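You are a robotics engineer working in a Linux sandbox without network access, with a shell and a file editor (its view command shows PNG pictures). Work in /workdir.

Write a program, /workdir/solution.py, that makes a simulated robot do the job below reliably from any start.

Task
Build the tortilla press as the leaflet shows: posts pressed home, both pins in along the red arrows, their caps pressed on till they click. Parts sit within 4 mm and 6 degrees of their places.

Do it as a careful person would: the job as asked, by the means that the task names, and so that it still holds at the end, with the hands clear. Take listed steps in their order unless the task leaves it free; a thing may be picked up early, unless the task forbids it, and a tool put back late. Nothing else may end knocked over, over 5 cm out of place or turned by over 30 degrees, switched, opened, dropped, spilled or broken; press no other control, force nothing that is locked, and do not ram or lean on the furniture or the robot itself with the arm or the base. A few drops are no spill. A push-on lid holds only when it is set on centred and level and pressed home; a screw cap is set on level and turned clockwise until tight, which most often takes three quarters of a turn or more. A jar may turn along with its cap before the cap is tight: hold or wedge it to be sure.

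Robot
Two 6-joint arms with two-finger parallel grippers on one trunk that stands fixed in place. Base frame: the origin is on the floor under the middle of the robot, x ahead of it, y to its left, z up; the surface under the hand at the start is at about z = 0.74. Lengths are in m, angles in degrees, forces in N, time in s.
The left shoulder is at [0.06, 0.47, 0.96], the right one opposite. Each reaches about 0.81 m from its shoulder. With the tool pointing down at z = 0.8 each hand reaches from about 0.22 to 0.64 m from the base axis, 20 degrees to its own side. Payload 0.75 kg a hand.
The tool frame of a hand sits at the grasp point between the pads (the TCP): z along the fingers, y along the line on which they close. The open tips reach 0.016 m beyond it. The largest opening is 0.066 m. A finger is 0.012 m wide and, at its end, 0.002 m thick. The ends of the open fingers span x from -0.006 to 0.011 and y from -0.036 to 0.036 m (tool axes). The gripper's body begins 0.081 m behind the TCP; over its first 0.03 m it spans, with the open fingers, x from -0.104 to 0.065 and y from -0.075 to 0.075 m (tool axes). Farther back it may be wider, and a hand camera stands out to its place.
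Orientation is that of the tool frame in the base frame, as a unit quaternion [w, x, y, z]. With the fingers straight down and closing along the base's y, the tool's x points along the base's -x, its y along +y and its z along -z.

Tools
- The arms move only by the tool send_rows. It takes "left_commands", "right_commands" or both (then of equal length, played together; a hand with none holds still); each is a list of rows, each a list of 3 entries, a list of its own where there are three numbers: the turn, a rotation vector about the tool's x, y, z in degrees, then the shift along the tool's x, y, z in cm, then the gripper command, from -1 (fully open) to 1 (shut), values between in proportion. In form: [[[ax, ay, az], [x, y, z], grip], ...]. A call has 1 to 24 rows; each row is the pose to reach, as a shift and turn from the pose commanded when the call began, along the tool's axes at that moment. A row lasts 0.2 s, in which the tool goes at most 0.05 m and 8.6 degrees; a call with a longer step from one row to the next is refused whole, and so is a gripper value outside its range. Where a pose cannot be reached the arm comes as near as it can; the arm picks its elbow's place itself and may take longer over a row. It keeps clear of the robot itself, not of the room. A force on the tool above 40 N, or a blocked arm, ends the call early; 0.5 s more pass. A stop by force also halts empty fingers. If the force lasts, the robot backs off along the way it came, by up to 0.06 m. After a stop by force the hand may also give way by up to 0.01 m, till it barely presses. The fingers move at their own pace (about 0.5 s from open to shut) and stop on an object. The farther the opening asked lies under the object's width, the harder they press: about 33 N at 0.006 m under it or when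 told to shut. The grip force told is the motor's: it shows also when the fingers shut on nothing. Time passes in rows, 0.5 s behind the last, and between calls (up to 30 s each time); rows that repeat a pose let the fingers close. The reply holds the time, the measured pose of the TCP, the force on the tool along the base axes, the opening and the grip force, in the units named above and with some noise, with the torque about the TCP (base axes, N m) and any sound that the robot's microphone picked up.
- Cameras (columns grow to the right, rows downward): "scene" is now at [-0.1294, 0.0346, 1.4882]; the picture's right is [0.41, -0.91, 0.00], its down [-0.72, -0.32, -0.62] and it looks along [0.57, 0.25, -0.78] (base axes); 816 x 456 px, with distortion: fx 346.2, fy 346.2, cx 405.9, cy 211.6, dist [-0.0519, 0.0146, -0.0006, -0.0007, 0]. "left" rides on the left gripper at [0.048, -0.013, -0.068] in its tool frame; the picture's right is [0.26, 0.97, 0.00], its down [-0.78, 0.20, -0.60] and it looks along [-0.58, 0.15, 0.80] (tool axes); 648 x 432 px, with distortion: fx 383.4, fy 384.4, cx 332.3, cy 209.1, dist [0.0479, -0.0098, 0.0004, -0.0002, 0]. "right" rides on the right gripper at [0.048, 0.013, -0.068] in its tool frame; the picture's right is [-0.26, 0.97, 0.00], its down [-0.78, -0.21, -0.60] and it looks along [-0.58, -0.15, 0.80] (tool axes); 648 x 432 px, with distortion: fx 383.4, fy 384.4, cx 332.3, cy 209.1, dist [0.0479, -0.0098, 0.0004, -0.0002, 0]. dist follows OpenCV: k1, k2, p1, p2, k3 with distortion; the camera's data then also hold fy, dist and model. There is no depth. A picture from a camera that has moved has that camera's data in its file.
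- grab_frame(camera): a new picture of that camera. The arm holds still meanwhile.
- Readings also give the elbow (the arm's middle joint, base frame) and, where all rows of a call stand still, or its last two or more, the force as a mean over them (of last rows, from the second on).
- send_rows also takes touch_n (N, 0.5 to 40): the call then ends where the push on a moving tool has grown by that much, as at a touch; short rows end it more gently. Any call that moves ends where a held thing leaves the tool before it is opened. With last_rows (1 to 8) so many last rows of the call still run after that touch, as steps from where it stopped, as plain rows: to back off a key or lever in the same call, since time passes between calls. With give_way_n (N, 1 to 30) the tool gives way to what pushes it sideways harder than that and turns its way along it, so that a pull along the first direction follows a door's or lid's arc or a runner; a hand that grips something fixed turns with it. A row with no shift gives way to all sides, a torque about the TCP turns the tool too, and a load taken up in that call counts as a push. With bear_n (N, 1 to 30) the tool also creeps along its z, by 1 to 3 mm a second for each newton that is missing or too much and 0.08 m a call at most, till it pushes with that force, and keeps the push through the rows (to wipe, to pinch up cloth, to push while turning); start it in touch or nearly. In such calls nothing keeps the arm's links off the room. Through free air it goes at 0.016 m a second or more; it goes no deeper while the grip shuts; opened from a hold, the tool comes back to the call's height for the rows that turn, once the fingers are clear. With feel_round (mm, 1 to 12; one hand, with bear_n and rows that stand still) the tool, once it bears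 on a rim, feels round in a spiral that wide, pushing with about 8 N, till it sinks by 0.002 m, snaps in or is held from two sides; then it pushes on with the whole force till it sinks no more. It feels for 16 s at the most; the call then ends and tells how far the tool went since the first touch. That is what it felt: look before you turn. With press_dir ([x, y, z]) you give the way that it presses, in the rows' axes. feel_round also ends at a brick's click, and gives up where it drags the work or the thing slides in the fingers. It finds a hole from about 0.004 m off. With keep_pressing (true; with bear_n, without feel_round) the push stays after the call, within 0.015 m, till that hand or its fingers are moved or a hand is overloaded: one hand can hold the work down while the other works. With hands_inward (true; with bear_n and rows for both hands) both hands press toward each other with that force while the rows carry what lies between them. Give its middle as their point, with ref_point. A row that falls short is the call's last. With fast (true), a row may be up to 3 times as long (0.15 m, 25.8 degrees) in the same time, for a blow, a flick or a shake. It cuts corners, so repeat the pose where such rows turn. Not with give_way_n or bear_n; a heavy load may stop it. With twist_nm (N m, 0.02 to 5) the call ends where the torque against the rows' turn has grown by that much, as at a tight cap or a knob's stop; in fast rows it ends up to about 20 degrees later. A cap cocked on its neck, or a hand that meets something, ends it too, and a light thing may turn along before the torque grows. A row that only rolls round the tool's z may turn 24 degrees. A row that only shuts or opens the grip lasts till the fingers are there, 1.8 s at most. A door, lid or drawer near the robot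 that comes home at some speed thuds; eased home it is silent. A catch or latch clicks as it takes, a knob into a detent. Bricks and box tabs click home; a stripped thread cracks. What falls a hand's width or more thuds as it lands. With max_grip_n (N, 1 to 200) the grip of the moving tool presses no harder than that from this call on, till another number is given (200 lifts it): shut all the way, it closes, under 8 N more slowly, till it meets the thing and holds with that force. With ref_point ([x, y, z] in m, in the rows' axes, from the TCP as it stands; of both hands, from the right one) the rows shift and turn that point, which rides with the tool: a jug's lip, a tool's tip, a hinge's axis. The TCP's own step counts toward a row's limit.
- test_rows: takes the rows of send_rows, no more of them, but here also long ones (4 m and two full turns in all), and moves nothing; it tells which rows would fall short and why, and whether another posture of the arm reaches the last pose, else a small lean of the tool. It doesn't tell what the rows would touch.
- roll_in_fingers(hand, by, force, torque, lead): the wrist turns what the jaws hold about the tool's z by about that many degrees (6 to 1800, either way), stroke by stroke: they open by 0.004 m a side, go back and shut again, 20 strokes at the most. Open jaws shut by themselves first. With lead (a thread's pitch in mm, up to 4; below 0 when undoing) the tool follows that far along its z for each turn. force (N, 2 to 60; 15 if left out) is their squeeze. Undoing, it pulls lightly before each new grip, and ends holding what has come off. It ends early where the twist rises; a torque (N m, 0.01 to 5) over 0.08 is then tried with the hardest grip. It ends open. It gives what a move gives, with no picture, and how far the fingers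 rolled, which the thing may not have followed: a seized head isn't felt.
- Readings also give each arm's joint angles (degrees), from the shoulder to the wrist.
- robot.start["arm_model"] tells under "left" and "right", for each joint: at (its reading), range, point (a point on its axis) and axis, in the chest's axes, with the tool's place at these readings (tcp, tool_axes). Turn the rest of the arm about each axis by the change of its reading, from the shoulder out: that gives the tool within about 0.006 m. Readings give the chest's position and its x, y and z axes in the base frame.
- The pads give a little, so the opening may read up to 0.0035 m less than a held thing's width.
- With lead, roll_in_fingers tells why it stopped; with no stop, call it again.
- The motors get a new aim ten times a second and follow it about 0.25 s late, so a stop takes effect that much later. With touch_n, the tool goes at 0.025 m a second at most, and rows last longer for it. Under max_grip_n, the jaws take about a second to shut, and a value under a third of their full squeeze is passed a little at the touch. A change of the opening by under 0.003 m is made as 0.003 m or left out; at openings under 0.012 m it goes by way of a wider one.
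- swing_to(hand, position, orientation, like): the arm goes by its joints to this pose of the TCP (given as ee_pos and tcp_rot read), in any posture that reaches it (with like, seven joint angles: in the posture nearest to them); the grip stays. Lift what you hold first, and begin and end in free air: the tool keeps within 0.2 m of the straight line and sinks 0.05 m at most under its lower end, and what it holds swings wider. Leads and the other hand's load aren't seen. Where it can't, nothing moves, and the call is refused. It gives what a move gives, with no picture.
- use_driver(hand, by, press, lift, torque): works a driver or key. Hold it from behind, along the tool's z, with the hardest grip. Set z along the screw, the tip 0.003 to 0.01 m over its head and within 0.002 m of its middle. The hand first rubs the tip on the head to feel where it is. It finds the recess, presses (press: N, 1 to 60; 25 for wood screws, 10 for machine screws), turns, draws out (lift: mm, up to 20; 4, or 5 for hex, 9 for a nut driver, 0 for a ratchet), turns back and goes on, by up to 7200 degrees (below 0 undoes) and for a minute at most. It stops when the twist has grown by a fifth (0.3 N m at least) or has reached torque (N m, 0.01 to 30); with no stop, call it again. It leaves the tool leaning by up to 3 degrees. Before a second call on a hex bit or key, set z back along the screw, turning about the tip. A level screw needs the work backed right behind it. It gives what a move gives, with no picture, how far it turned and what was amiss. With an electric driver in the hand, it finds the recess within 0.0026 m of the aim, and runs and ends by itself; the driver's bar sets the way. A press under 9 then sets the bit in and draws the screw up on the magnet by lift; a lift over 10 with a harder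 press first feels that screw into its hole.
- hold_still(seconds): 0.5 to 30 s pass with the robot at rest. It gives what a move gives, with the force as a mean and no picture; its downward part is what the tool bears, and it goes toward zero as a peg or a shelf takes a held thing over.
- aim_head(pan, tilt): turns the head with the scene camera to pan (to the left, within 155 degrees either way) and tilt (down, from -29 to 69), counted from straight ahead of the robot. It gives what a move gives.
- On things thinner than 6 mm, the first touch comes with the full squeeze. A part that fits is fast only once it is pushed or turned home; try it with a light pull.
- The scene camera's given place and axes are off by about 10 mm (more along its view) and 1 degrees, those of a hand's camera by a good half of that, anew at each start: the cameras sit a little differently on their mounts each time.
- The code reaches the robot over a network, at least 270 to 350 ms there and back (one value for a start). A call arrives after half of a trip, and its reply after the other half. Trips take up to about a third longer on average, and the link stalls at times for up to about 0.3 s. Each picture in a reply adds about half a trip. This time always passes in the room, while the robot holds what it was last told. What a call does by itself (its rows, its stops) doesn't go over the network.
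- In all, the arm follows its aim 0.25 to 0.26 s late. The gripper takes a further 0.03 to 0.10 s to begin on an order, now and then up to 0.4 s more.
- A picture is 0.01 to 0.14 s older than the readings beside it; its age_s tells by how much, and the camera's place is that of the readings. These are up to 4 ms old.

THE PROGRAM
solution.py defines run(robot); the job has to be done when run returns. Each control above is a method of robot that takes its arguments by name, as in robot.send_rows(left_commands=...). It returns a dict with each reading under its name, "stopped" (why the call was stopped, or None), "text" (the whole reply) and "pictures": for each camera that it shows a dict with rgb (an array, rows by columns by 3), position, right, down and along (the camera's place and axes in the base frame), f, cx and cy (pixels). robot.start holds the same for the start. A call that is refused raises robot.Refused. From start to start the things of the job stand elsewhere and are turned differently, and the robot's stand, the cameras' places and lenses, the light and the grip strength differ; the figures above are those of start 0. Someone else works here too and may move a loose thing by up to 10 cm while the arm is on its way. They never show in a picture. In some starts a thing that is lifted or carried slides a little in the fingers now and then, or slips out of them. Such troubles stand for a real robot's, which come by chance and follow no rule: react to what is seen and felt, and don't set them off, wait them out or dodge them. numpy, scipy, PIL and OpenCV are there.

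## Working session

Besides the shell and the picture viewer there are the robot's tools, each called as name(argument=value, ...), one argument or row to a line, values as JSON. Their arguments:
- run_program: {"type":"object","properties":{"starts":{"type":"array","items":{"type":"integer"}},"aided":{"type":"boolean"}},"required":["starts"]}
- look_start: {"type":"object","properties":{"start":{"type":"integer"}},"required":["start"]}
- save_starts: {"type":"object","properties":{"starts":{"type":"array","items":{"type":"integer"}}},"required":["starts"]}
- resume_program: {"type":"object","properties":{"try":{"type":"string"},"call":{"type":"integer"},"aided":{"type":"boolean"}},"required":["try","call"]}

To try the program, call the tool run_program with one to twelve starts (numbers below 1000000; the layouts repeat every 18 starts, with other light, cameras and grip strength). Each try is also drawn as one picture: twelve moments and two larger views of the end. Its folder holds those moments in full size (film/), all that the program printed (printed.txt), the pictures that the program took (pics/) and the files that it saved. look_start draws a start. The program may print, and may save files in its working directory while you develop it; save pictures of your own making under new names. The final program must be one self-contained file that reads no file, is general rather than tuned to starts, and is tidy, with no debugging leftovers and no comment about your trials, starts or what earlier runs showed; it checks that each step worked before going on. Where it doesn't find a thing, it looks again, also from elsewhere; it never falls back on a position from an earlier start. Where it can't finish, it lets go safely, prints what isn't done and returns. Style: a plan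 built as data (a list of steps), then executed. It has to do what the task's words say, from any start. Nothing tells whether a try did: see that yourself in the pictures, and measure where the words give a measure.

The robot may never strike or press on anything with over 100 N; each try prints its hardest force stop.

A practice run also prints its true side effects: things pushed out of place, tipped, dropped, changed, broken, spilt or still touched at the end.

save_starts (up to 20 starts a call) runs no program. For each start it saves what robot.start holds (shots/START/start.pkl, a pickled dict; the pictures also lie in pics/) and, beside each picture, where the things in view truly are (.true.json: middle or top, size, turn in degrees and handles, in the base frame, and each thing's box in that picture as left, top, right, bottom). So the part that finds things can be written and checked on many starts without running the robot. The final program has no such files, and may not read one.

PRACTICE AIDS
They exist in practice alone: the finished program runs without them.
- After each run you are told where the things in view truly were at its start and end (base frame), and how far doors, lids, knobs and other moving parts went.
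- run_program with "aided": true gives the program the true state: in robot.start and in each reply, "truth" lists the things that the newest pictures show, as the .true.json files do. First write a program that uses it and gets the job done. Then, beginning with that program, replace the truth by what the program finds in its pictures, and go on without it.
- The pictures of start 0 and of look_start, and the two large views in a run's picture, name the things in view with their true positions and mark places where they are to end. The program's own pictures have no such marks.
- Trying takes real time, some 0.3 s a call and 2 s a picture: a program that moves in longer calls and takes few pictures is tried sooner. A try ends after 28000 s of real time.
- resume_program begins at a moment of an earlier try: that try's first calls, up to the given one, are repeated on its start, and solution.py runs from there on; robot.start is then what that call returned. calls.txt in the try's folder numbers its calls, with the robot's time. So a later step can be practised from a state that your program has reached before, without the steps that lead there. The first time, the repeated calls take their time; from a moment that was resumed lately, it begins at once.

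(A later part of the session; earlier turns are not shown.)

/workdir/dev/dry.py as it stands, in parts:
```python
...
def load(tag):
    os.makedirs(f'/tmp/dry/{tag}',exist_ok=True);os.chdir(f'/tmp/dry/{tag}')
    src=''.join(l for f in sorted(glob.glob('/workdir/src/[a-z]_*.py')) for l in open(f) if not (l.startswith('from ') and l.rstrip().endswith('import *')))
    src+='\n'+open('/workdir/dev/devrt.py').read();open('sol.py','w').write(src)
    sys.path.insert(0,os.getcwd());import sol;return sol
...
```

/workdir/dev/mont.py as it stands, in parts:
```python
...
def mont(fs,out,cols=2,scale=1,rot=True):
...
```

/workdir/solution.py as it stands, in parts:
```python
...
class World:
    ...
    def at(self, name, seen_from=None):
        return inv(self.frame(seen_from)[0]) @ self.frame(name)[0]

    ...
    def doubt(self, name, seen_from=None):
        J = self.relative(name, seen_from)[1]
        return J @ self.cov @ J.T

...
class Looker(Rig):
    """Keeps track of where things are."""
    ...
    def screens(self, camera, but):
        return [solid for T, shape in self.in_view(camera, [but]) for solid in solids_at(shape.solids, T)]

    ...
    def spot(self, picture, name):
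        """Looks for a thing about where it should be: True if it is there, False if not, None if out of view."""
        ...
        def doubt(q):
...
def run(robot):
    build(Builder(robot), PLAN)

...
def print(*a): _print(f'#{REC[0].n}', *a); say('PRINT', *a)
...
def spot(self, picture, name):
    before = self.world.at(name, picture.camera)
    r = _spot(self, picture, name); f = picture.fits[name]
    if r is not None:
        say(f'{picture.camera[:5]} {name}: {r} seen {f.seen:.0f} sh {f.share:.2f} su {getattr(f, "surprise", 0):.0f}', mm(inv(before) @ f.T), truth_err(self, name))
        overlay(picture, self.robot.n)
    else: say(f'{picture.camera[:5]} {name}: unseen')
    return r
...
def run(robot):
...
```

View /tmp/m.png

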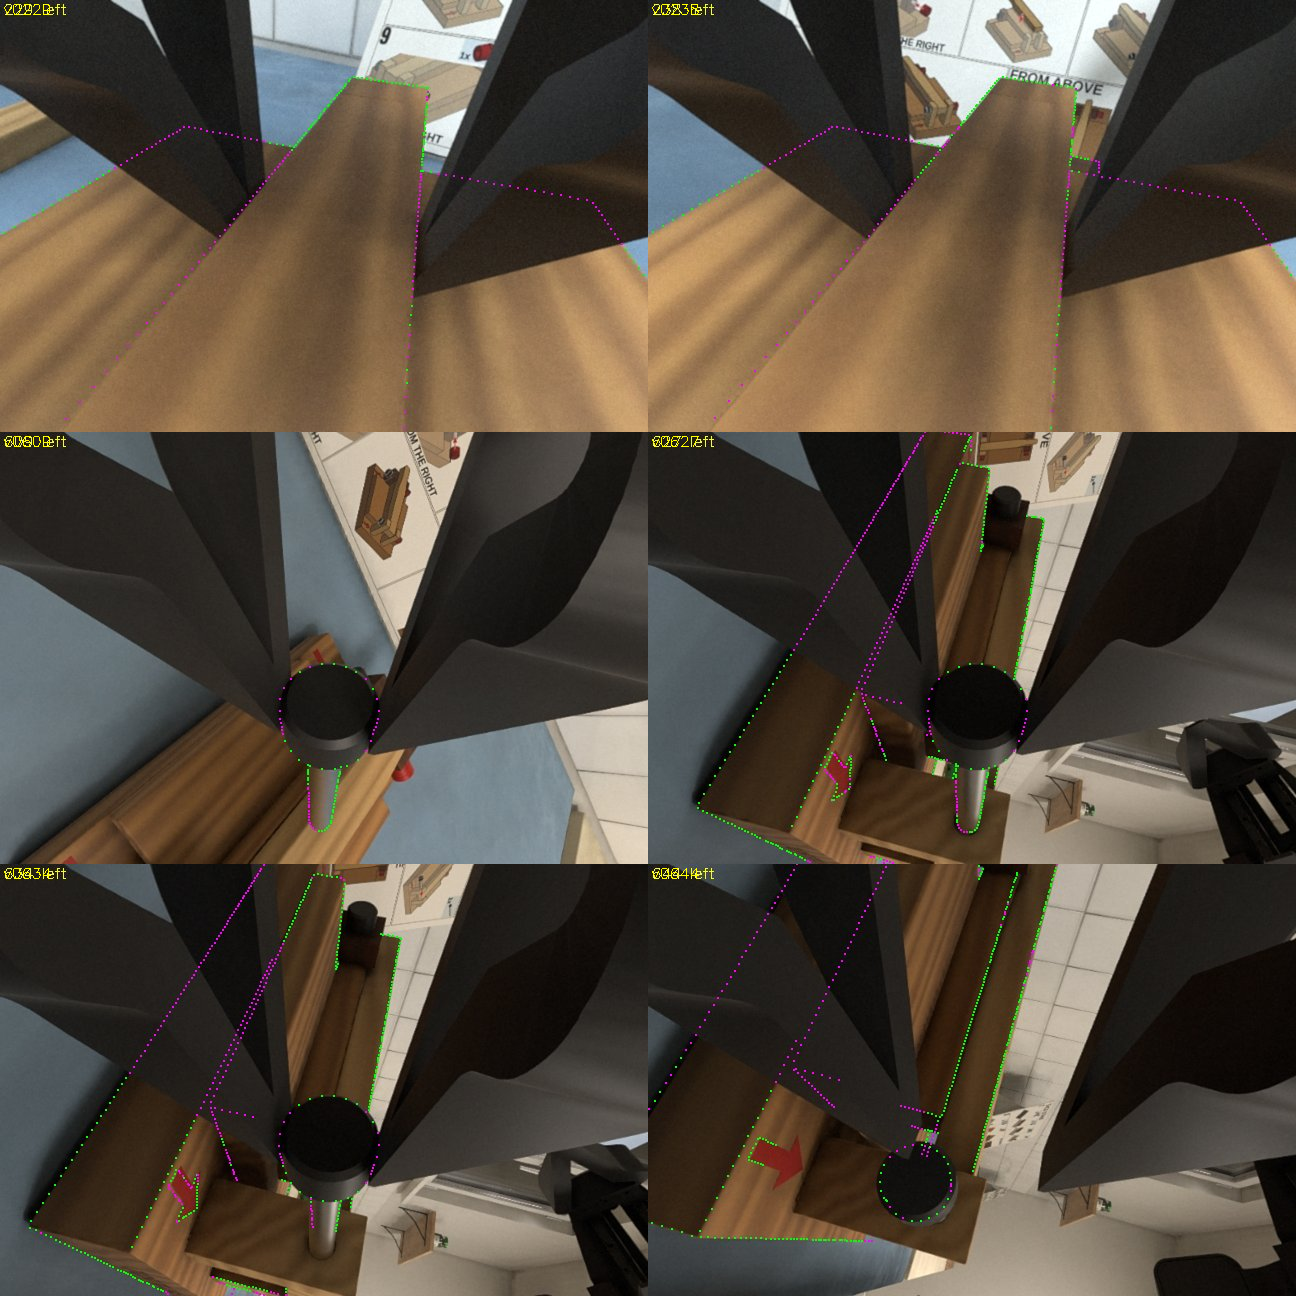

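```bash
cd /workdir; F="placings|settle|by_|transfers|REFUSED|> (bring|offer|take_stock|centre|pick_for|close_on|let_go|line_up)"; dev/lg 010_start19 307 346 | grep -v -E "$F" | cut -c1-150 | grep -E "advance|inspect|PRINT|=="; echo; dev/lg 010_start23 318 470 | grep -v -E "$F" | cut -c1-170 | grep -v -E "^#3[0-5].. *(left|right) pin" | head -70
```

```text
#311 < inspect out 116.9 aside 35.4 deg 0.6 [-116.9 1. 34.4 0. -0.6 -0.] 
#316 < inspect out 101.5 aside 1.3 deg 0.4 [-101.5 -0.1 0.6 0. -0.4 -0.1] 
#321 < advance (0.088) out 87.7 aside 1.4 deg 0.1 [-87.7 -1.1 0.8 -0. -0. 0.1] left p [461. 112. 812.3] F [-0.9, 0.3, -0.2] op 0.0205 
#323 < inspect out 86.3 aside 1.6 deg 0.4 [-86.3 -1.1 1.9 0. 0.4 0.] 
#324 < advance (0.068 1.5) out 67.2 aside 0.9 deg 0.1 [-67.2 -1. 0.5 0. 0. 0.1] left p [463.7 91.6 812.] F [0.0, 0.9, -2.9] op 0.0205 
#325 < advance (0.048 1.5) out 47.8 aside 0.8 deg 0.2 [-47.8 -0.8 0. 0. 0.2 0.1] left p [466.4 72.4 811.5] F [-0.9, 0.9, -2.7] op 0.0205 
#326 < advance (0.03 1.5) out 29.6 aside 1.0 deg 0.2 [-29.6 -0.9 -0.6 -0. 0.1 0.2] left p [468.8 54.4 810.9] F [-1.1, 1.8, -1.8] op 0.0205 
#327 < advance (0.004 1.5) out 4.7 aside 1.6 deg 0.1 [-4.7 -0.5 -1.4 -0. 0.1 -0.] left p [472.6 29.7 810.1] F [-5.1, 4.1, -0.5] op 0.0205 
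#333 < inspect out 2.3 aside 0.8 deg 0.3 [-2.3 -0.4 -0.6 0. -0.2 -0.2] 
#333 ======== 8 plate cap t=580.1 cpu=53

#318 PRINT plate pin: the robot finds no way for the arm
#318 > recover
#318 > begin pin[-39. 112. 65.]
#319 > pass_over left pin 2 [65. 31. 82. -8. 26. 35.] [0. 0. 0. 90. 0. 0.] G[56. 0. 7. -0. -150. -0.] [24. 2. 131. 94. 47. -49.]
#329 < hold right p [371.9 -123.5 939.6] F [-0.2, -1.4, 0.7] op 0.0088 off [0.1 0. 0.5 0. -0.3 -0.] 
#332 > pass_over right pin 2 [41. 31. 92. 81. 48. 34.] [0. 0. 0. -90. -0. -0.] G[-14. 0. 10. 0. 120. 0.] [38. 2. 115. 63. 38. -15.]
#345 < hold left p [359.1 58.1 957.5] F [1.2, -0.5, 0.2] op 0.0206 off [0.4 -0. -0.4 0. 0.7 0.] 
#353 < inspect out 115.6 aside 39.6 deg 0.8 [-115.5 14.5 35.6 -0. -0.8 -0.] 
#356 > enter left pin 2 pin[-39. 112. 65.] (right left)
#358 < inspect out 101.8 aside 3.9 deg 2.1 [-101.8 0.1 0.3 -0. -2.1 0.5] 
#362 right pin 2: True seen 99 sh 0.84 su 0 [0.3 -0.1 -0.1 0. -0.3 -0.1] err [4.4 -3.1 2.2]
#362 left pin 2: True seen 68 sh 0.91 su 0 [-0.1 -0. -0. -0. 0.2 0.1] err [4.4 -3.1 2.1]
#362 < inspect out 97.4 aside 1.1 deg 0.4 [-97.4 0.6 -0.3 0. -0.3 0.3] 
#364 < advance (0.088) out 97.1 aside 4.7 deg 0.7 [-97.1 2. -3. 0. 0.4 0.6] left p [506.3 164.3 812.4] F [-2.1, 8.3, -1.6] op 0.0206 
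#366 right pin 2: True seen 99 sh 0.81 su 1 [0.3 -0.1 -0.2 0. 0.9 -0.4] err [5.7 -2.9 -1.]
#366 left pin 2: True seen 68 sh 0.97 su 0 [-0.2 0.1 -0.2 0. -0.1 -0.] err [5.8 -2.7 -1.1]
#366 < inspect out 96.2 aside 6.7 deg 1.5 [-96.1 3.1 -3.1 0. 1.5 0.4] 
#369 right pin 2: True seen 101 sh 0.77 su 0 [0. 0.1 0.3 0. -0.3 -0.2] err [6.1 -3. -0.6]
#369 left pin 2: True seen 68 sh 0.94 su 0 [-0.1 0. -0.2 0. -0.1 -0.] err [6.1 -2.9 -0.6]
#369 < inspect out 99.1 aside 7.1 deg 1.3 [-99.1 4.4 -3.2 -0. 1.3 0.2] 
#377 right pin 2: True seen 102 sh 0.88 su 2 [2.1 -0.9 2.8 0.2 -7.6 -3.1] err [0.4 -3.4 6.8]
#377 left pin 2: True seen 68 sh 0.85 su 4 [-2.2 0.5 -1.7 0.4 3. 1.1] err [3.2 -2.3 3.2]
#377 < inspect out 97.2 aside 9.5 deg 5.1 [-96.8 0.7 1.3 -0. -4.7 -2.] 
#382 right pin 2: True seen 102 sh 0.86 su 0 [0.2 -0.1 -0.1 0.3 -0. -0.] err [4. -3.1 3.1]
#382 left pin 2: True seen 68 sh 0.89 su 0 [0. 0.1 0. -0.1 0.1 0.] err [4. -3.1 3.]
#382 < inspect out 97.4 aside 1.3 deg 0.1 [-97.4 0.8 0.8 -0. -0.1 0.] 
#384 < advance (0.088) out 96.9 aside 4.7 deg 0.7 [-96.9 0.6 -3.5 -0. 0.7 0.2] left p [504.3 163.7 811.9] F [-1.9, 7.6, -1.1] op 0.0206 
#386 right pin 2: True seen 99 sh 0.84 su 1 [1.4 -0.6 2.2 0.3 -6.4 -2.] err [1.1 -3.7 7.1]
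#386 left pin 2: True seen 73 sh 0.99 su 6 [-1.8 0.4 -1.9 0.6 5.8 2.1] err [5.1 -3. 1.7]
#386 < inspect out 95.9 aside 3.6 deg 0.4 [-95.9 1.5 -3. -0. -0. 0.4] 
#389 right pin 2: True seen 101 sh 0.81 su 0 [-0.2 -0.1 0.3 0.4 -0.2 -0.1] err [4.9 -2.3 1.8]
#389 left pin 2: True seen 72 sh 1.00 su 0 [-0. -0. -0.2 -0. 0.2 0.1] err [5.1 -2.3 1.6]
#389 < inspect out 99.5 aside 4.3 deg 0.3 [-99.5 2.2 -3.2 -0. 0.2 0.2] 
#393 < advance (0.088) out 95.2 aside 3.1 deg 0.4 [-95.1 1.6 -2.1 -0. 0.4 -0.1] left p [504.9 161.5 813.6] F [1.1, 7.1, -2.2] op 0.0206 
#395 right pin 2: True seen 101 sh 0.83 su 2 [1.8 -0.6 2.3 0.4 -6.9 -2.3] err [0.5 -3.6 7.]
#395 left pin 2: True seen 73 sh 0.98 su 9 [-2. 0.4 -1.9 0.1 6.9 2.1] err [5.1 -2.9 0.9]
#395 < inspect out 95.6 aside 2.4 deg 0.4 [-95.6 1.1 -1.3 -0. 0.3 0.2] 
#398 right pin 2: True seen 102 sh 0.82 su 0 [-0.1 -0.2 0.1 0.4 -0.4 -0.] err [4.9 -2.3 1.]
#398 left pin 2: True seen 73 sh 0.99 su 0 [-0.1 0. 0. -0.3 0.4 0.1] err [5.1 -2.3 0.7]
#398 < inspect out 99.4 aside 3.2 deg 0.6 [-99.4 1.6 -1.5 -0. 0.6 0.2] 
#403 < advance (0.088) out 86.3 aside 1.1 deg 0.3 [-86.3 -0.5 0.4 0. -0.3 -0.1] left p [502.7 151. 815.2] F [0.8, 1.3, -1.0] op 0.0206 
#405 right pin 2: True seen 92 sh 0.80 su 0 [0. -0. 0.1 0.1 -0.5 0.1] err [4.2 -2.4 1.8]
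#405 left pin 2: True seen 68 sh 1.00 su 0 [0. 0. -0. -0. 0.2 -0.] err [4.3 -2.4 1.7]
#405 < inspect out 84.8 aside 2.3 deg 0.6 [-84.8 0.4 1.2 -0. -0.6 0.] 
#406 < advance (0.068 1.5) out 65.3 aside 1.9 deg 0.5 [-65.3 -1.2 0.4 -0. -0.5 -0.1] left p [500.2 130.3 815.] F [0.6, 0.2, -1.7] op 0.0206 
#407 < advance (0.048 1.5) out 46.3 aside 1.8 deg 0.4 [-46.3 -1.1 0.6 -0. -0.3 -0.1] left p [498.5 111.3 815.2] F [-1.7, 0.1, -0.3] op 0.0206 
#408 < advance (0.03 1.5) out 28.1 aside 2.1 deg 0.5 [-28. -1.1 0.8 0. -0.5 -0.1] left p [496.7 93.1 815.4] F [0.9, -0.2, -3.2] op 0.0206 
#409 < advance (0.004 1.5) out 4.3 aside 1.0 deg 0.2 [-4.3 -0.8 0.2 0. -0.2 -0.] left p [495. 69.4 815.] F [-0.6, 1.8, -0.2] op 0.0206 
#409 > finish plate pin left pin 2 pin[-39. 112. 65.] (right left) 0.01 0.004
#410 < push [0. 0. 0.65] left p [495.1 69.4 815.1] F [-0.7, 0.6, -1.5] op 0.0206 
#415 right pin 2: True seen 37 sh 0.87 su 1 [1.4 0.1 -1. 0. -0.6 0.4] err [4.3 -2. 1.1]
#415 left pin 2: True seen 54 sh 0.94 su 2 [0.1 0.3 1.2 -0.6 0.8 0.] err [4.3 -2.2 1.4]
#415 < inspect out 2.8 aside 0.5 deg 0.5 [-2.8 -0.6 0.7 -0. 0.2 0.4] 
#415 ======== 8 plate cap t=687.1 cpu=61
#415 > begin cap[42. 112. 65.] (right)
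#418 > pick right cap 2 G[15. -0. 10. -166. -0. 69.] [340. -216. 757. -0. -0. -93.] [15. 17. 136. 79. 43. -141.]
#421 right cap 2: True seen 24 sh 1.00 su 6 [1.4 -2.7 -0.9 -0.1 -0. 0.] err [4.2 -4.2 0.9]
#423 right cap 2: True seen 79 sh 0.98 su 2 [-0.9 -0.4 -1.1 -0.1 0.4 -0.2] err [4.1 -3.3 0.5]
#425 < hold right p [338.9 -230.7 767.1] F [0.1, -1.1, 3.5] op 0.0208 off [0.5 -0. 0.1 -0. 0.1 -0.] 
#427 right cap 2: True seen 68 sh 1.00 su 2 [-1.5 0.1 1. -0. -2. -0.3] err [4. -4.1 -0.4]
#429 right pin 2: True seen 24 sh 0.72 su 0 [0. 0. -0. 0.1 0.1 0.] err [4.4 -2.2 1.3]
#429 right cap 2: True seen 73 sh 0.97 su 0 [-0. -0. -0.1 0. -0.2 -0.1] err [3.9 -3.1 0.7]
#429 < inspect out 37.3 aside 35.8 deg 0.6 [37.3 2. 35.8 0. 0.4 -0.4] 
#434 left pin 2: True seen 65 sh 0.59 su 1 [-0.1 0.3 -0.1 0.1 0. -0.2] err [4.4 -2.3 1.4]
#434 left cap 2: True seen 58 sh 0.87 su 1 [-0. 0.5 -0.3 -0.2 4.6 0.5] err [4.5 -3.5 -0.6]
#434 right cap 2: True seen 75 sh 0.92 su 3 [-1. -0.3 0.2 0.1 -2.2 0.] err [4.2 -2.9 0.2]
#434 < inspect out 22.0 aside 0.7 deg 2.1 [22. -0.5 -0.5 0. 2.1 0.3] 
#437 left pin 2: True seen 65 sh 0.74 su 2 [0.9 0.9 -0.3 -0. 1.4 3.9] err [8.3 -3.4 1.3]
#437 left cap 2: True seen 58 sh 0.88 su 0 [0.2 0.1 0.1 -0.1 0. -0.1] err [4.7 -2.7 -0.2]
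#437 right cap 2: True seen 75 sh 0.93 su 0 [-0. -0.1 -0. -0. -0.2 0.] err [4.7 -2.7 -0.2]
```

```bash
cd /workdir; F="placings|settle|by_|transfers|REFUSED|> (bring|offer|take_stock|centre|pick_for|close_on|let_go|line_up)"; dev/lg 010_start27 176 186 | grep -v -E "$F" | cut -c1-150; echo; dev/lg 010_start27 355 505 | grep -v -E "$F" | cut -c1-150 | grep -E "advance|inspect|PRINT|==|STOP|cap|False" | head -70
```

```text
#178 > pick right tall post 1 G[11. 0. 53. -0. -120. -0.] [566. -176. 750. 44. -82. 44.] [20. 31. 98. 36. 31. -65.]
#183 right tall post 1: False seen 267 sh 0.12 su 15 [1.7 0. -0.8 0.1 0.9 0.1] err [48.1 77.1 0.1]
#183 find right tall post 1 True True sh 0.96 [527.4 -252.6 750.8 45.2 -82.9 44.1] err [9.9 0.4 0.3]
#183 PRINT first tall post: the tall post lies otherwise than expected
#183 > recover
#186 > begin tall post[29. -112. 34.]

#358 < inspect out 98.7 aside 4.5 deg 2.8 [-98.5 -1.7 -0.8 0. -2.8 -0.3] 
#361 < inspect out 98.8 aside 1.6 deg 1.4 [-98.8 -0.4 0.8 0. 1.4 -0.1] 
#367 < advance (0.088) out 93.2 aside 3.9 deg 0.8 [-93.2 0.3 -2.5 -0. 0.7 0.3] right p [254.3 -135. 820.1] F [-3.6, -9.0, -1.5] op 0.0206 
#369 < inspect out 98.7 aside 9.4 deg 7.5 [-97.9 -4.6 2.2 -0. 6.9 2.9] 
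#372 < inspect out 96.1 aside 20.0 deg 4.0 [-95.9 -7.2 12.6 -0. -3.9 0.8] 
#375 < inspect out 106.1 aside 26.1 deg 9.6 [-104.8 1.4 -10. 0. 9.3 2.2] 
#379 < inspect out 98.5 aside 11.4 deg 8.0 [-97.6 -0.9 -2.4 0. -7.8 -2.] 
#381 < advance (0.088) out 94.0 aside 5.0 deg 1.3 [-94. 0.4 -2.9 -0. 1.1 0.6] right p [251.6 -128.5 820.3] F [-7.0, -10.9, -0.9] op 0.0206 
#383 < inspect out 92.9 aside 16.2 deg 2.9 [-92.8 -6. 10.9 -0. -2.8 1.] 
#386 < inspect out 96.6 aside 15.7 deg 2.5 [-96.5 -8.2 11. -0. -2.1 1.4] 
#391 < inspect out 104.2 aside 16.0 deg 2.5 [-104.1 2.2 -11.7 0. 2.4 0.5] 
#399 < inspect out 94.1 aside 24.7 deg 6.9 [-93.4 -4. 12.6 -0. -6.4 -2.6] 
#402 < advance (0.088) out 93.0 aside 1.6 deg 1.0 [-93. 0.1 0.2 -0. 0.8 0.6] right p [243.7 -124. 812.4] F [-4.0, -9.8, -0.7] op 0.0206 
#404 < inspect out 93.1 aside 5.5 deg 3.5 [-93. -0.2 0.2 -0. 2.9 1.8] 
#407 < inspect out 96.7 aside 5.2 deg 3.5 [-96.6 -0.1 0.8 0. 2.9 1.9] 
#411 < inspect out 97.6 aside 7.2 deg 3.7 [-97.4 -1. 0.6 0. -3.5 -1.2] 
#418 < inspect out 98.6 aside 1.2 deg 0.3 [-98.6 -0.7 -0.4 -0. -0.2 -0.3] 
#422 < advance (0.088) out 92.9 aside 0.9 deg 0.7 [-92.9 -0.2 0.1 0. 0.5 0.4] right p [244.2 -123.8 812.1] F [-2.6, -9.0, 0.3] op 0.0206 
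#424 < inspect out 93.6 aside 0.3 deg 0.6 [-93.6 -0.4 -0.8 -0. -0.4 0.4] 
#427 < inspect out 99.8 aside 14.7 deg 6.6 [-99.2 0.9 -3.5 0. 6.2 2.3] 
#435 < inspect out 98.7 aside 15.3 deg 7.3 [-98. -1.6 2.7 -0. -6.8 -2.6] 
#438 < inspect out 100.1 aside 6.6 deg 3.6 [-99.9 -0.3 -0.6 0. 3.5 0.9] 
#441 < advance (0.088) out 93.9 aside 2.8 deg 1.0 [-93.9 -1.4 -1.3 0. 0.9 0.6] right p [246.1 -124.7 811.3] F [0.4, -6.4, 0.6] op 0.0206 
#443 < inspect out 94.8 aside 5.9 deg 2.6 [-94.7 -1.5 -2.1 0. 2.2 1.3] 
#444 PRINT plate pin: the pin does not go in
#448 < inspect out 115.9 aside 24.1 deg 0.7 [-115.9 12.1 20. -0. -0.6 -0.2] 
#453 < inspect out 102.8 aside 2.2 deg 1.0 [-102.8 1.1 0.3 0. 0.8 0.5] 
#459 < advance (0.088) out 87.7 aside 0.9 deg 0.1 [-87.7 0.4 -0.7 -0. 0.1 -0.1] right p [248.4 -119.1 810.5] F [1.9, 1.4, -1.7] op 0.0206 
#461 < inspect out 87.6 aside 0.7 deg 0.2 [-87.6 -0.1 -0.5 0. 0. -0.1] 
#462 < advance (0.068 1.5) out 66.4 aside 0.7 deg 0.1 [-66.4 0.9 -0.3 0. -0.1 -0.1] right p [253.7 -98. 811.2] F [-2.3, -2.0, -1.1] op 0.0206 
#463 < advance (0.048 1.5) out 46.7 aside 0.7 deg 0.2 [-46.7 0.4 -0.9 -0. -0.2 -0.1] right p [258.4 -78.8 810.5] F [4.4, 3.1, -0.9] op 0.0206 
#464 < advance (0.03 1.5) out 29.3 aside 0.7 deg 0.2 [-29.3 1. -0.2 0. -0.1 -0.2] right p [262.4 -61.9 811.5] F [0.9, 1.4, -1.2] op 0.0206 
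#465 < advance (0.004 1.5) out 2.8 aside 0.3 deg 0.3 [-2.8 0.4 -0.5 -0. -0.1 -0.3] right p [269. -36.2 811.] F [1.4, 2.4, -2.2] op 0.0206 
#471 < inspect out 3.4 aside 0.2 deg 0.3 [-3.4 -0.2 0. -0. -0.1 0.2] 
#471 ======== 8 plate cap t=763.2 cpu=74
#471 > begin cap[42. 112. 65.] (left)
#474 > pick right cap 1 G[2. -0. 6. 174. 0. 47.] [304. -327. 756. -0. -0. -90.] [47. 20. 119. -22. 66. -29.]
#477 right cap 1: True seen 62 sh 0.96 su 2 [1.5 0.7 -1. 0.1 0.3 0.] err [11.2 -0.2 0.1]
#479 right cap 1: True seen 94 sh 0.90 su 1 [0.2 0.3 -0.5 -0. 0.2 -0.1] err [11.3 -0.4 -0.]
#483 right cap 1: True seen 101 sh 0.69 su 3 [-8.6 0.9 -4.2 0. -4.3 -0.1] err [11.4 1.3 -1.3]
#483 > pass_over right cap 1 [51. 42. 61. 41. 56. 103.] [0. 0. 0. 90. 0. 0.] G[19. -0. 7. -143. -0. 110.] [25. 13. 128. 102. 58. -49.]
#487 right cap 1: True seen 77 sh 1.00 su 7 [0.8 -1.4 -1.3 -1.9 -24.5 1.1] err [8.2 2. 1.6]
#490 left cap 1: True seen 55 sh 0.98 su 2 [-0.3 0.1 1.8 0.4 -0.4 0.1] err [8.9 1.4 0.6]
#492 left cap 1: True seen 77 sh 0.74 su 1 [0.6 0.4 0.2 -0.3 -0.3 -0.1] err [9. 1.5 1.3]
#499 PRINT plate cap: the fingers did not close squarely on the cap
#502 > begin cap[42. 112. 65.] (left)
#504 scene rest: False seen 77 sh 0.04 su 0 [-0. 0. -0. -0. -0. 0.] err [-42.5 -47.2 -0.1]
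#504 scene pin 2: False seen 30 sh 0.06 su 0 [-0. 0. -0. -0. -0. -0.] err [-54.8 -35.8 -2.8]
#504 > pass_over right cap 1 [45. 32. 96. 105. 36. 33.] [0. 0. 0. 180. 0. 0.] G[21. -0. 5. -127. -0. 127.] [53. 12. 98. -2. 38. -129.]
```

```bash
cd /workdir && cat > dev/replay.py <<'EOF'
# replays a run with its own solution.py and dumps every spot() with the state before it
import sys,glob,pickle,os,copy,importlib.util,numpy as np,cv2
def pics(d):
    L=pickle.load(open(d+'/log.pkl','rb'));fs=sorted((f for f in glob.glob(d+'/pics/*.png') if not os.path.basename(f).startswith('000')),key=lambda f:int(os.path.basename(f).split('_')[0]))
    ns=[i for i,l in enumerate(L) if l[0]=='grab_frame' and not isinstance(l[2],str)];return L,dict(zip(ns,fs))
class Refused(Exception): pass
class Play:
    Refused=Refused
    def __init__(s,d): s.L,s.P=pics(d);s.start=pickle.load(open(d+'/start.pkl','rb'));s.i=0
    def __getattr__(s,n):
        def f(**k):
            s.i+=1
            if s.i>=len(s.L): raise SystemExit
            l=s.L[s.i];assert l[0]==n,(s.i,n,l[0])
            if isinstance(l[2],str): raise Refused(l[2])
            r=copy.deepcopy(l[2])
            if n=='grab_frame': r['pictures'][k['camera']]['rgb']=cv2.imread(s.P[s.i])[:,:,::-1].copy()
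            return r
        return f
if __name__=='__main__':
    d=glob.glob(f'/workdir/runs/{sys.argv[1]}*')[0];o='/tmp/rp/'+os.path.basename(d);os.makedirs(o,exist_ok=True);os.chdir(o)
    sp=importlib.util.spec_from_file_location('sol',d+'/solution.py');S=importlib.util.module_from_spec(sp);sys.modules['sol']=S;sp.loader.exec_module(S)
    R=Play(d);out=[];spot=S.Looker.spot;S.overlay=lambda *a:0;S.keep=lambda *a:0
    def spy(self,p,name):
        w=self.world;cam=p.camera.split()[0];i=max(n for n in R.P if n<=R.i and R.P[n].endswith(cam+'.png'))
        e=dict(n=i,file=R.P[i],camera=cam,name=name,kind=w.kind[name],parent=w.parent[name],T=w.at(name,p.camera),cov=w.doubt(name,p.camera),screens=self.screens(p.camera,name),
               hidden=np.packbits(p.hidden),table=p.table,local=w.local[name],cam=w.at(p.camera),hand=w.at(w.parent[name],p.camera) if w.parent[name] else None,truth=R.L[i][2].get('truth'))
        e['result']=r=spot(self,p,name);f=p.fits[name];e.update(fit=f.T,share=f.share,seen=f.seen,after=w.at(name,p.camera));out.append(e);return r
    S.Looker.spot=spy;S.run(R);pickle.dump(out,open(f'/tmp/rp/{os.path.basename(d)}.pkl','wb'));print(len(out),R.i,len(R.L))
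EOF
(OMP_NUM_THREADS=1 python3 dev/replay.py 010_start23 | tail -1 & OMP_NUM_THREADS=1 python3 dev/replay.py 010_start27 | tail -1; wait); python3 - <<'EOF'
import sys;sys.path.insert(0,'/workdir/dev')
from replay import pics;from mont import mont
_,A=pics('/workdir/runs/010_start23');_,B=pics('/workdir/runs/010_start27')
mont([A[376],A[377],B[368],B[369],B[390],B[460]],'/tmp/m.png',2)
EOF
```

```text
773 757 758
896 797 798
```

View /tmp/m.png

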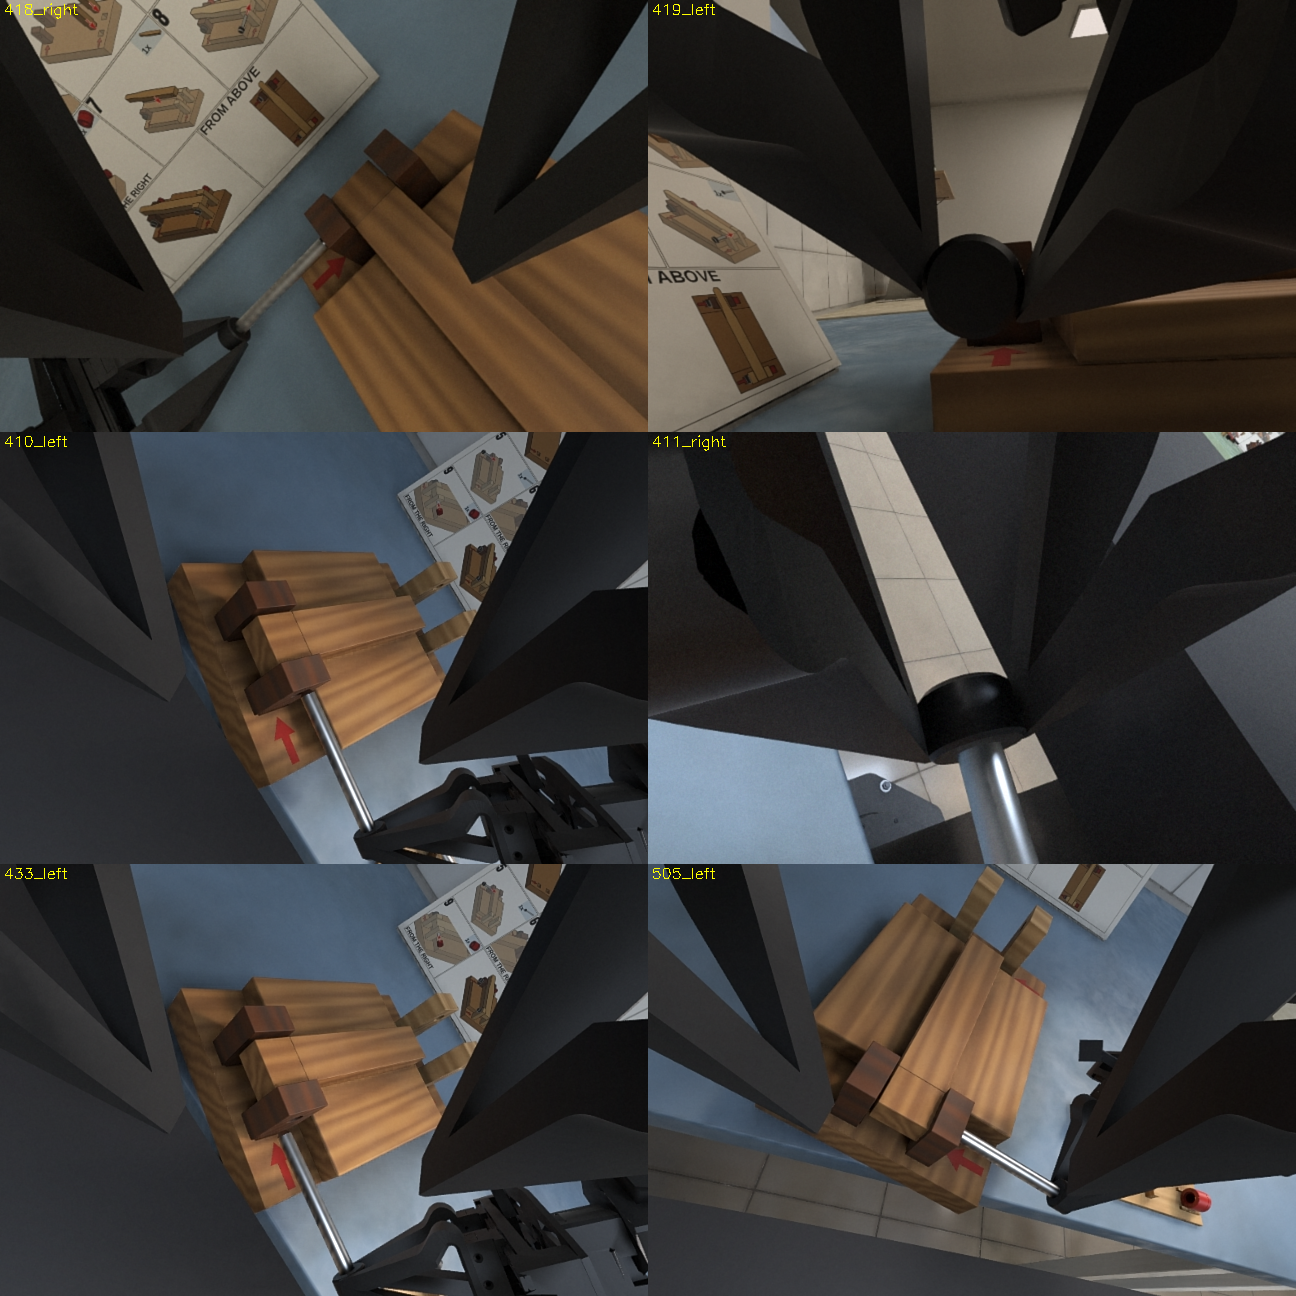

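```bash
cd /workdir; F="placings|by_|transfers|REFUSED|> (bring|offer|take_stock|centre|pick_for|close_on|let_go|line_up)"; dev/lg 010_start23 437 510 | grep -v -E "$F" | cut -c1-170 | head -48; dev/lg 010_start27 474 487 | grep -v -E "$F"; python3 - <<'EOF'
import sys;sys.path.insert(0,'/workdir/dev')
from replay import pics;from mont import mont
L,B=pics('/workdir/runs/010_start27')
for i in range(475,488):
    if L[i][0]!='grab_frame': print(i,L[i][0],[L[i][2].get('right_'+k) for k in ('ee_pos','ft_force','opening')])
mont([B[k] for k in (477,479,483,487)],'/tmp/m.png',2)
EOF
```

```text
#437 left pin 2: True seen 65 sh 0.74 su 2 [0.9 0.9 -0.3 -0. 1.4 3.9] err [8.3 -3.4 1.3]
#437 left cap 2: True seen 58 sh 0.88 su 0 [0.2 0.1 0.1 -0.1 0. -0.1] err [4.7 -2.7 -0.2]
#437 right cap 2: True seen 75 sh 0.93 su 0 [-0. -0.1 -0. -0. -0.2 0.] err [4.7 -2.7 -0.2]
#437 < inspect out 21.7 aside 0.2 deg 0.3 [21.7 0. -0.2 -0. -0.3 -0.2] 
#437 < settle 0.54 
#437 > regrip pin 2 pin[-39. 112. 65.] (left)
#441 left pin 2: True seen 46 sh 1.00 su 2 [-4.2 -1.3 -0.3 -0.5 2.4 -2.2] err [4.8 0.9 1.6]
#443 left pin 2: True seen 90 sh 0.74 su 6 [2.1 1. -0.9 -0.5 -0.2 -1.] err [4.4 -1. 1.4]
#444 < settle 0.81 
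#445 < hold left p [503.3 72.9 810.] F [3.7, -2.4, 0.4] op 0.0206 off [-0.2 -0. -0.3 0. 0. 0.] 
#446 < advance (0 2) out 3.1 aside 0.7 deg 0.2 [-3.1 0.7 0.5 -0. -0. -0.2] left p [504.8 71.6 810.1] F [-1.7, 7.0, 1.0] op 0.0206 
#446 > enter right cap 2 cap[42. 112. 65.] (right left)
#448 right cap 2: True seen 75 sh 0.96 su 0 [-0. -0. -0. 0. -0.1 0.1] err [4.4 -3.2 0.2]
#448 < inspect out 19.9 aside 2.2 deg 0.3 [19.9 0.6 2.2 0. -0.3 0.] 
#453 < settle 1.36 
#454 < advance (0.007) out 5.5 aside 0.8 deg 0.2 [5.5 0.3 0.7 0. 0.1 0.2] right p [487.6 -49.4 815.4] F [0.8, 1.3, -1.3] op 0.0208 
#456 right cap 2: True seen 72 sh 0.97 su 0 [0.1 -0. -0. 0.3 -0.4 -0.1] err [4.3 -2.6 0.2]
#456 < inspect out 6.2 aside 0.1 deg 0.3 [6.2 0.1 0.1 -0. -0.3 0.] 
#457 < advance (0.002) out 0.7 aside 1.1 deg 0.1 [0.7 0.5 1. 0. 0.1 0.] right p [488.4 -44.8 815.6] F [2.4, 1.1, -1.5] op 0.0208 
#458 < push [-1. -8. 0.] right p [487.2 -43.2 815.7] F [-1.3, -6.8, -0.5] op 0.0208 | [1. 8. -0.] left p [504.5 71.7 808.8] F [9.2, 7.0, -0.5] op 0.0206 
#459 < push [-1. -14. 0.] right p [487.2 -43. 815.7] F [-2.0, -16.5, -0.9] op 0.0208 | [1. 14. -0.] left p [504.5 71.8 808.8] F [-1.3, 17.2, -0.2] op 0.0206 
#460 < push [-2. -20. 0.] right p [487.9 -42.8 815.8] F [-3.6, -22.2, -1.0] op 0.0208 | [2. 20. -0.] left p [504.3 71.9 808.7] F [3.1, 21.5, -0.3] op 0.0206 
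#461 TEXT heard: snap
#461 < push [-2. -26. 0.] right p [487.7 -41.7 816.3] F [-6.7, -27.9, -2.4] op 0.0208 | [2. 26. -0.] left p [504.1 72.1 808.7] F [4.0, 24.2, 0.2] op 0.0206 
#462 < push [-3. -32. 0.] right p [488. -41.4 816.4] F [-9.3, -33.5, -6.7] op 0.0208 | [3. 32. -0.] left p [504.3 72.5 808.9] F [0.0, 28.9, -0.9] op 0.0206 
#463 < push [0. 0. 0.] right p [488.3 -41. 816.5] F [3.8, 1.9, -4.1] op 0.0208 | [0. 0. 0.] left p [504.2 71.6 808.8] F [-2.3, -0.8, -0.1] op 0.0206 
#464 < push [0. 0. 0.] left p [504.1 71.6 808.9] F [-2.5, 0.7, -0.5] op 0.0206 
#467 > finish plate cap right cap 2 cap[42. 112. 65.] (right left) 0.004 0.003
#468 < push [0. 0. 0.] right p [487.9 -41.3 816.4] F [-0.1, 1.2, -3.0] op 0.0208 
#473 left pin 2: True seen 60 sh 0.86 su 1 [7.2 0.9 1.2 -0. -1.1 0.3] err [6.3 -9.6 0.2]
#473 right cap 2: True seen 62 sh 1.00 su 3 [1.7 -0.5 -1.3 -0.1 0. -0.1] err [4.4 -3.2 1.6]
#473 < inspect out -0.4 aside 0.8 deg 0.2 [-0.4 -0.5 0.5 0. -0. 0.2] 
#473 ======== 9 lever t=785.4 cpu=67
#473 > begin lever[0. -112. 76.]
#476 > pick left lever G[-0. 122. 20. 127. -127. 0.] [318. 448. 740. -0. 0. -75.] [-1. 19. 113. -0. 48. 14.]
#482 < settle 0.88 
#483 < hold left p [434.8 477.6 759.7] F [-0.9, 0.4, 0.4] op 0.0352 off [-0.8 0. 0.4 -0. -0.1 -0.] 
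#488 < inspect out 79.2 aside 1.0 deg 2.1 [0.2 1.2 79.2 1.4 -1.6 -0.1] 
#491 > enter left lever lever[0. -112. 76.] (right left)
#493 < inspect out 34.8 aside 2.3 deg 1.3 [-1.6 1.8 34.8 -0.2 1.2 -0.3] 
#498 < settle 1.17 
#499 < advance (0.02) out 21.9 aside 0.7 deg 0.2 [0.7 -0. 21.9 0. -0.2 -0.1] left p [391.2 23.9 858.1] F [1.1, -1.5, -2.2] op 0.0352 
#501 < inspect out 27.5 aside 0.7 deg 2.7 [0.4 -0. 27.5 -2.7 -0.1 -0.2] 
#504 < inspect out 31.1 aside 0.7 deg 2.7 [0.2 0.1 31.1 -2.7 -0.2 -0.2] 
#505 < settle 0.58 
#507 < inspect out 28.7 aside 0.5 deg 0.4 [-0.1 0.5 28.7 0.3 0.1 -0.2] 
#474 > pick right cap 1 G[2. -0. 6. 174. 0. 47.] [304. -327. 756. -0. -0. -90.] [47. 20. 119. -22. 66. -29.]
#477 right cap 1: True seen 62 sh 0.96 su 2 [1.5 0.7 -1. 0.1 0.3 0.] err [11.2 -0.2 0.1]
#479 right cap 1: True seen 94 sh 0.90 su 1 [0.2 0.3 -0.5 -0. 0.2 -0.1] err [11.3 -0.4 -0.]
#480 < settle 0.94 
#481 < hold right p [305.2 -330.6 761.5] F [1.5, 2.0, 0.3] op 0.0229 off [0.1 0. -0.6 0. -0.1 0.] 
#483 right cap 1: True seen 101 sh 0.69 su 3 [-8.6 0.9 -4.2 0. -4.3 -0.1] err [11.4 1.3 -1.3]
#483 > pass_over right cap 1 [51. 42. 61. 41. 56. 103.] [0. 0. 0. 90. 0. 0.] G[19. -0. 7. -143. -0. 110.] [25. 13. 128. 102. 58. -49.]
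#487 right cap 1: True seen 77 sh 1.00 su 7 [0.8 -1.4 -1.3 -1.9 -24.5 1.1] err [8.2 2. 1.6]
475 send_rows [[0.2, -0.4677, 1.0713], [2.9, -0.1, 2.1], 0.0376]
476 swing_to [[0.2968, -0.3224, 0.8313], [-2.2, -2.7, 2.1], 0.0376]
478 send_rows [[0.2985, -0.3297, 0.7856], [-0.2, 0.4, -1.7], 0.0376]
480 send_rows [[0.2989, -0.3414, 0.7654], [-0.5, -0.1, -1.6], 0.0376]
481 send_rows [[0.2991, -0.3416, 0.7655], [1.5, 2.0, 0.3], 0.0229]
482 send_rows [[0.2984, -0.3406, 0.8091], [-0.4, 1.4, -2.2], 0.0229]
484 swing_to [[0.3378, -0.1309, 0.8665], [-2.8, -4.0, -0.2], 0.0207]
485 swing_to [[0.3587, 0.0703, 0.9403], [-4.2, -6.0, -0.5], 0.0207]
486 send_rows [[0.3582, 0.0731, 0.9308], [-3.2, -2.4, -2.0], 0.0207]
```

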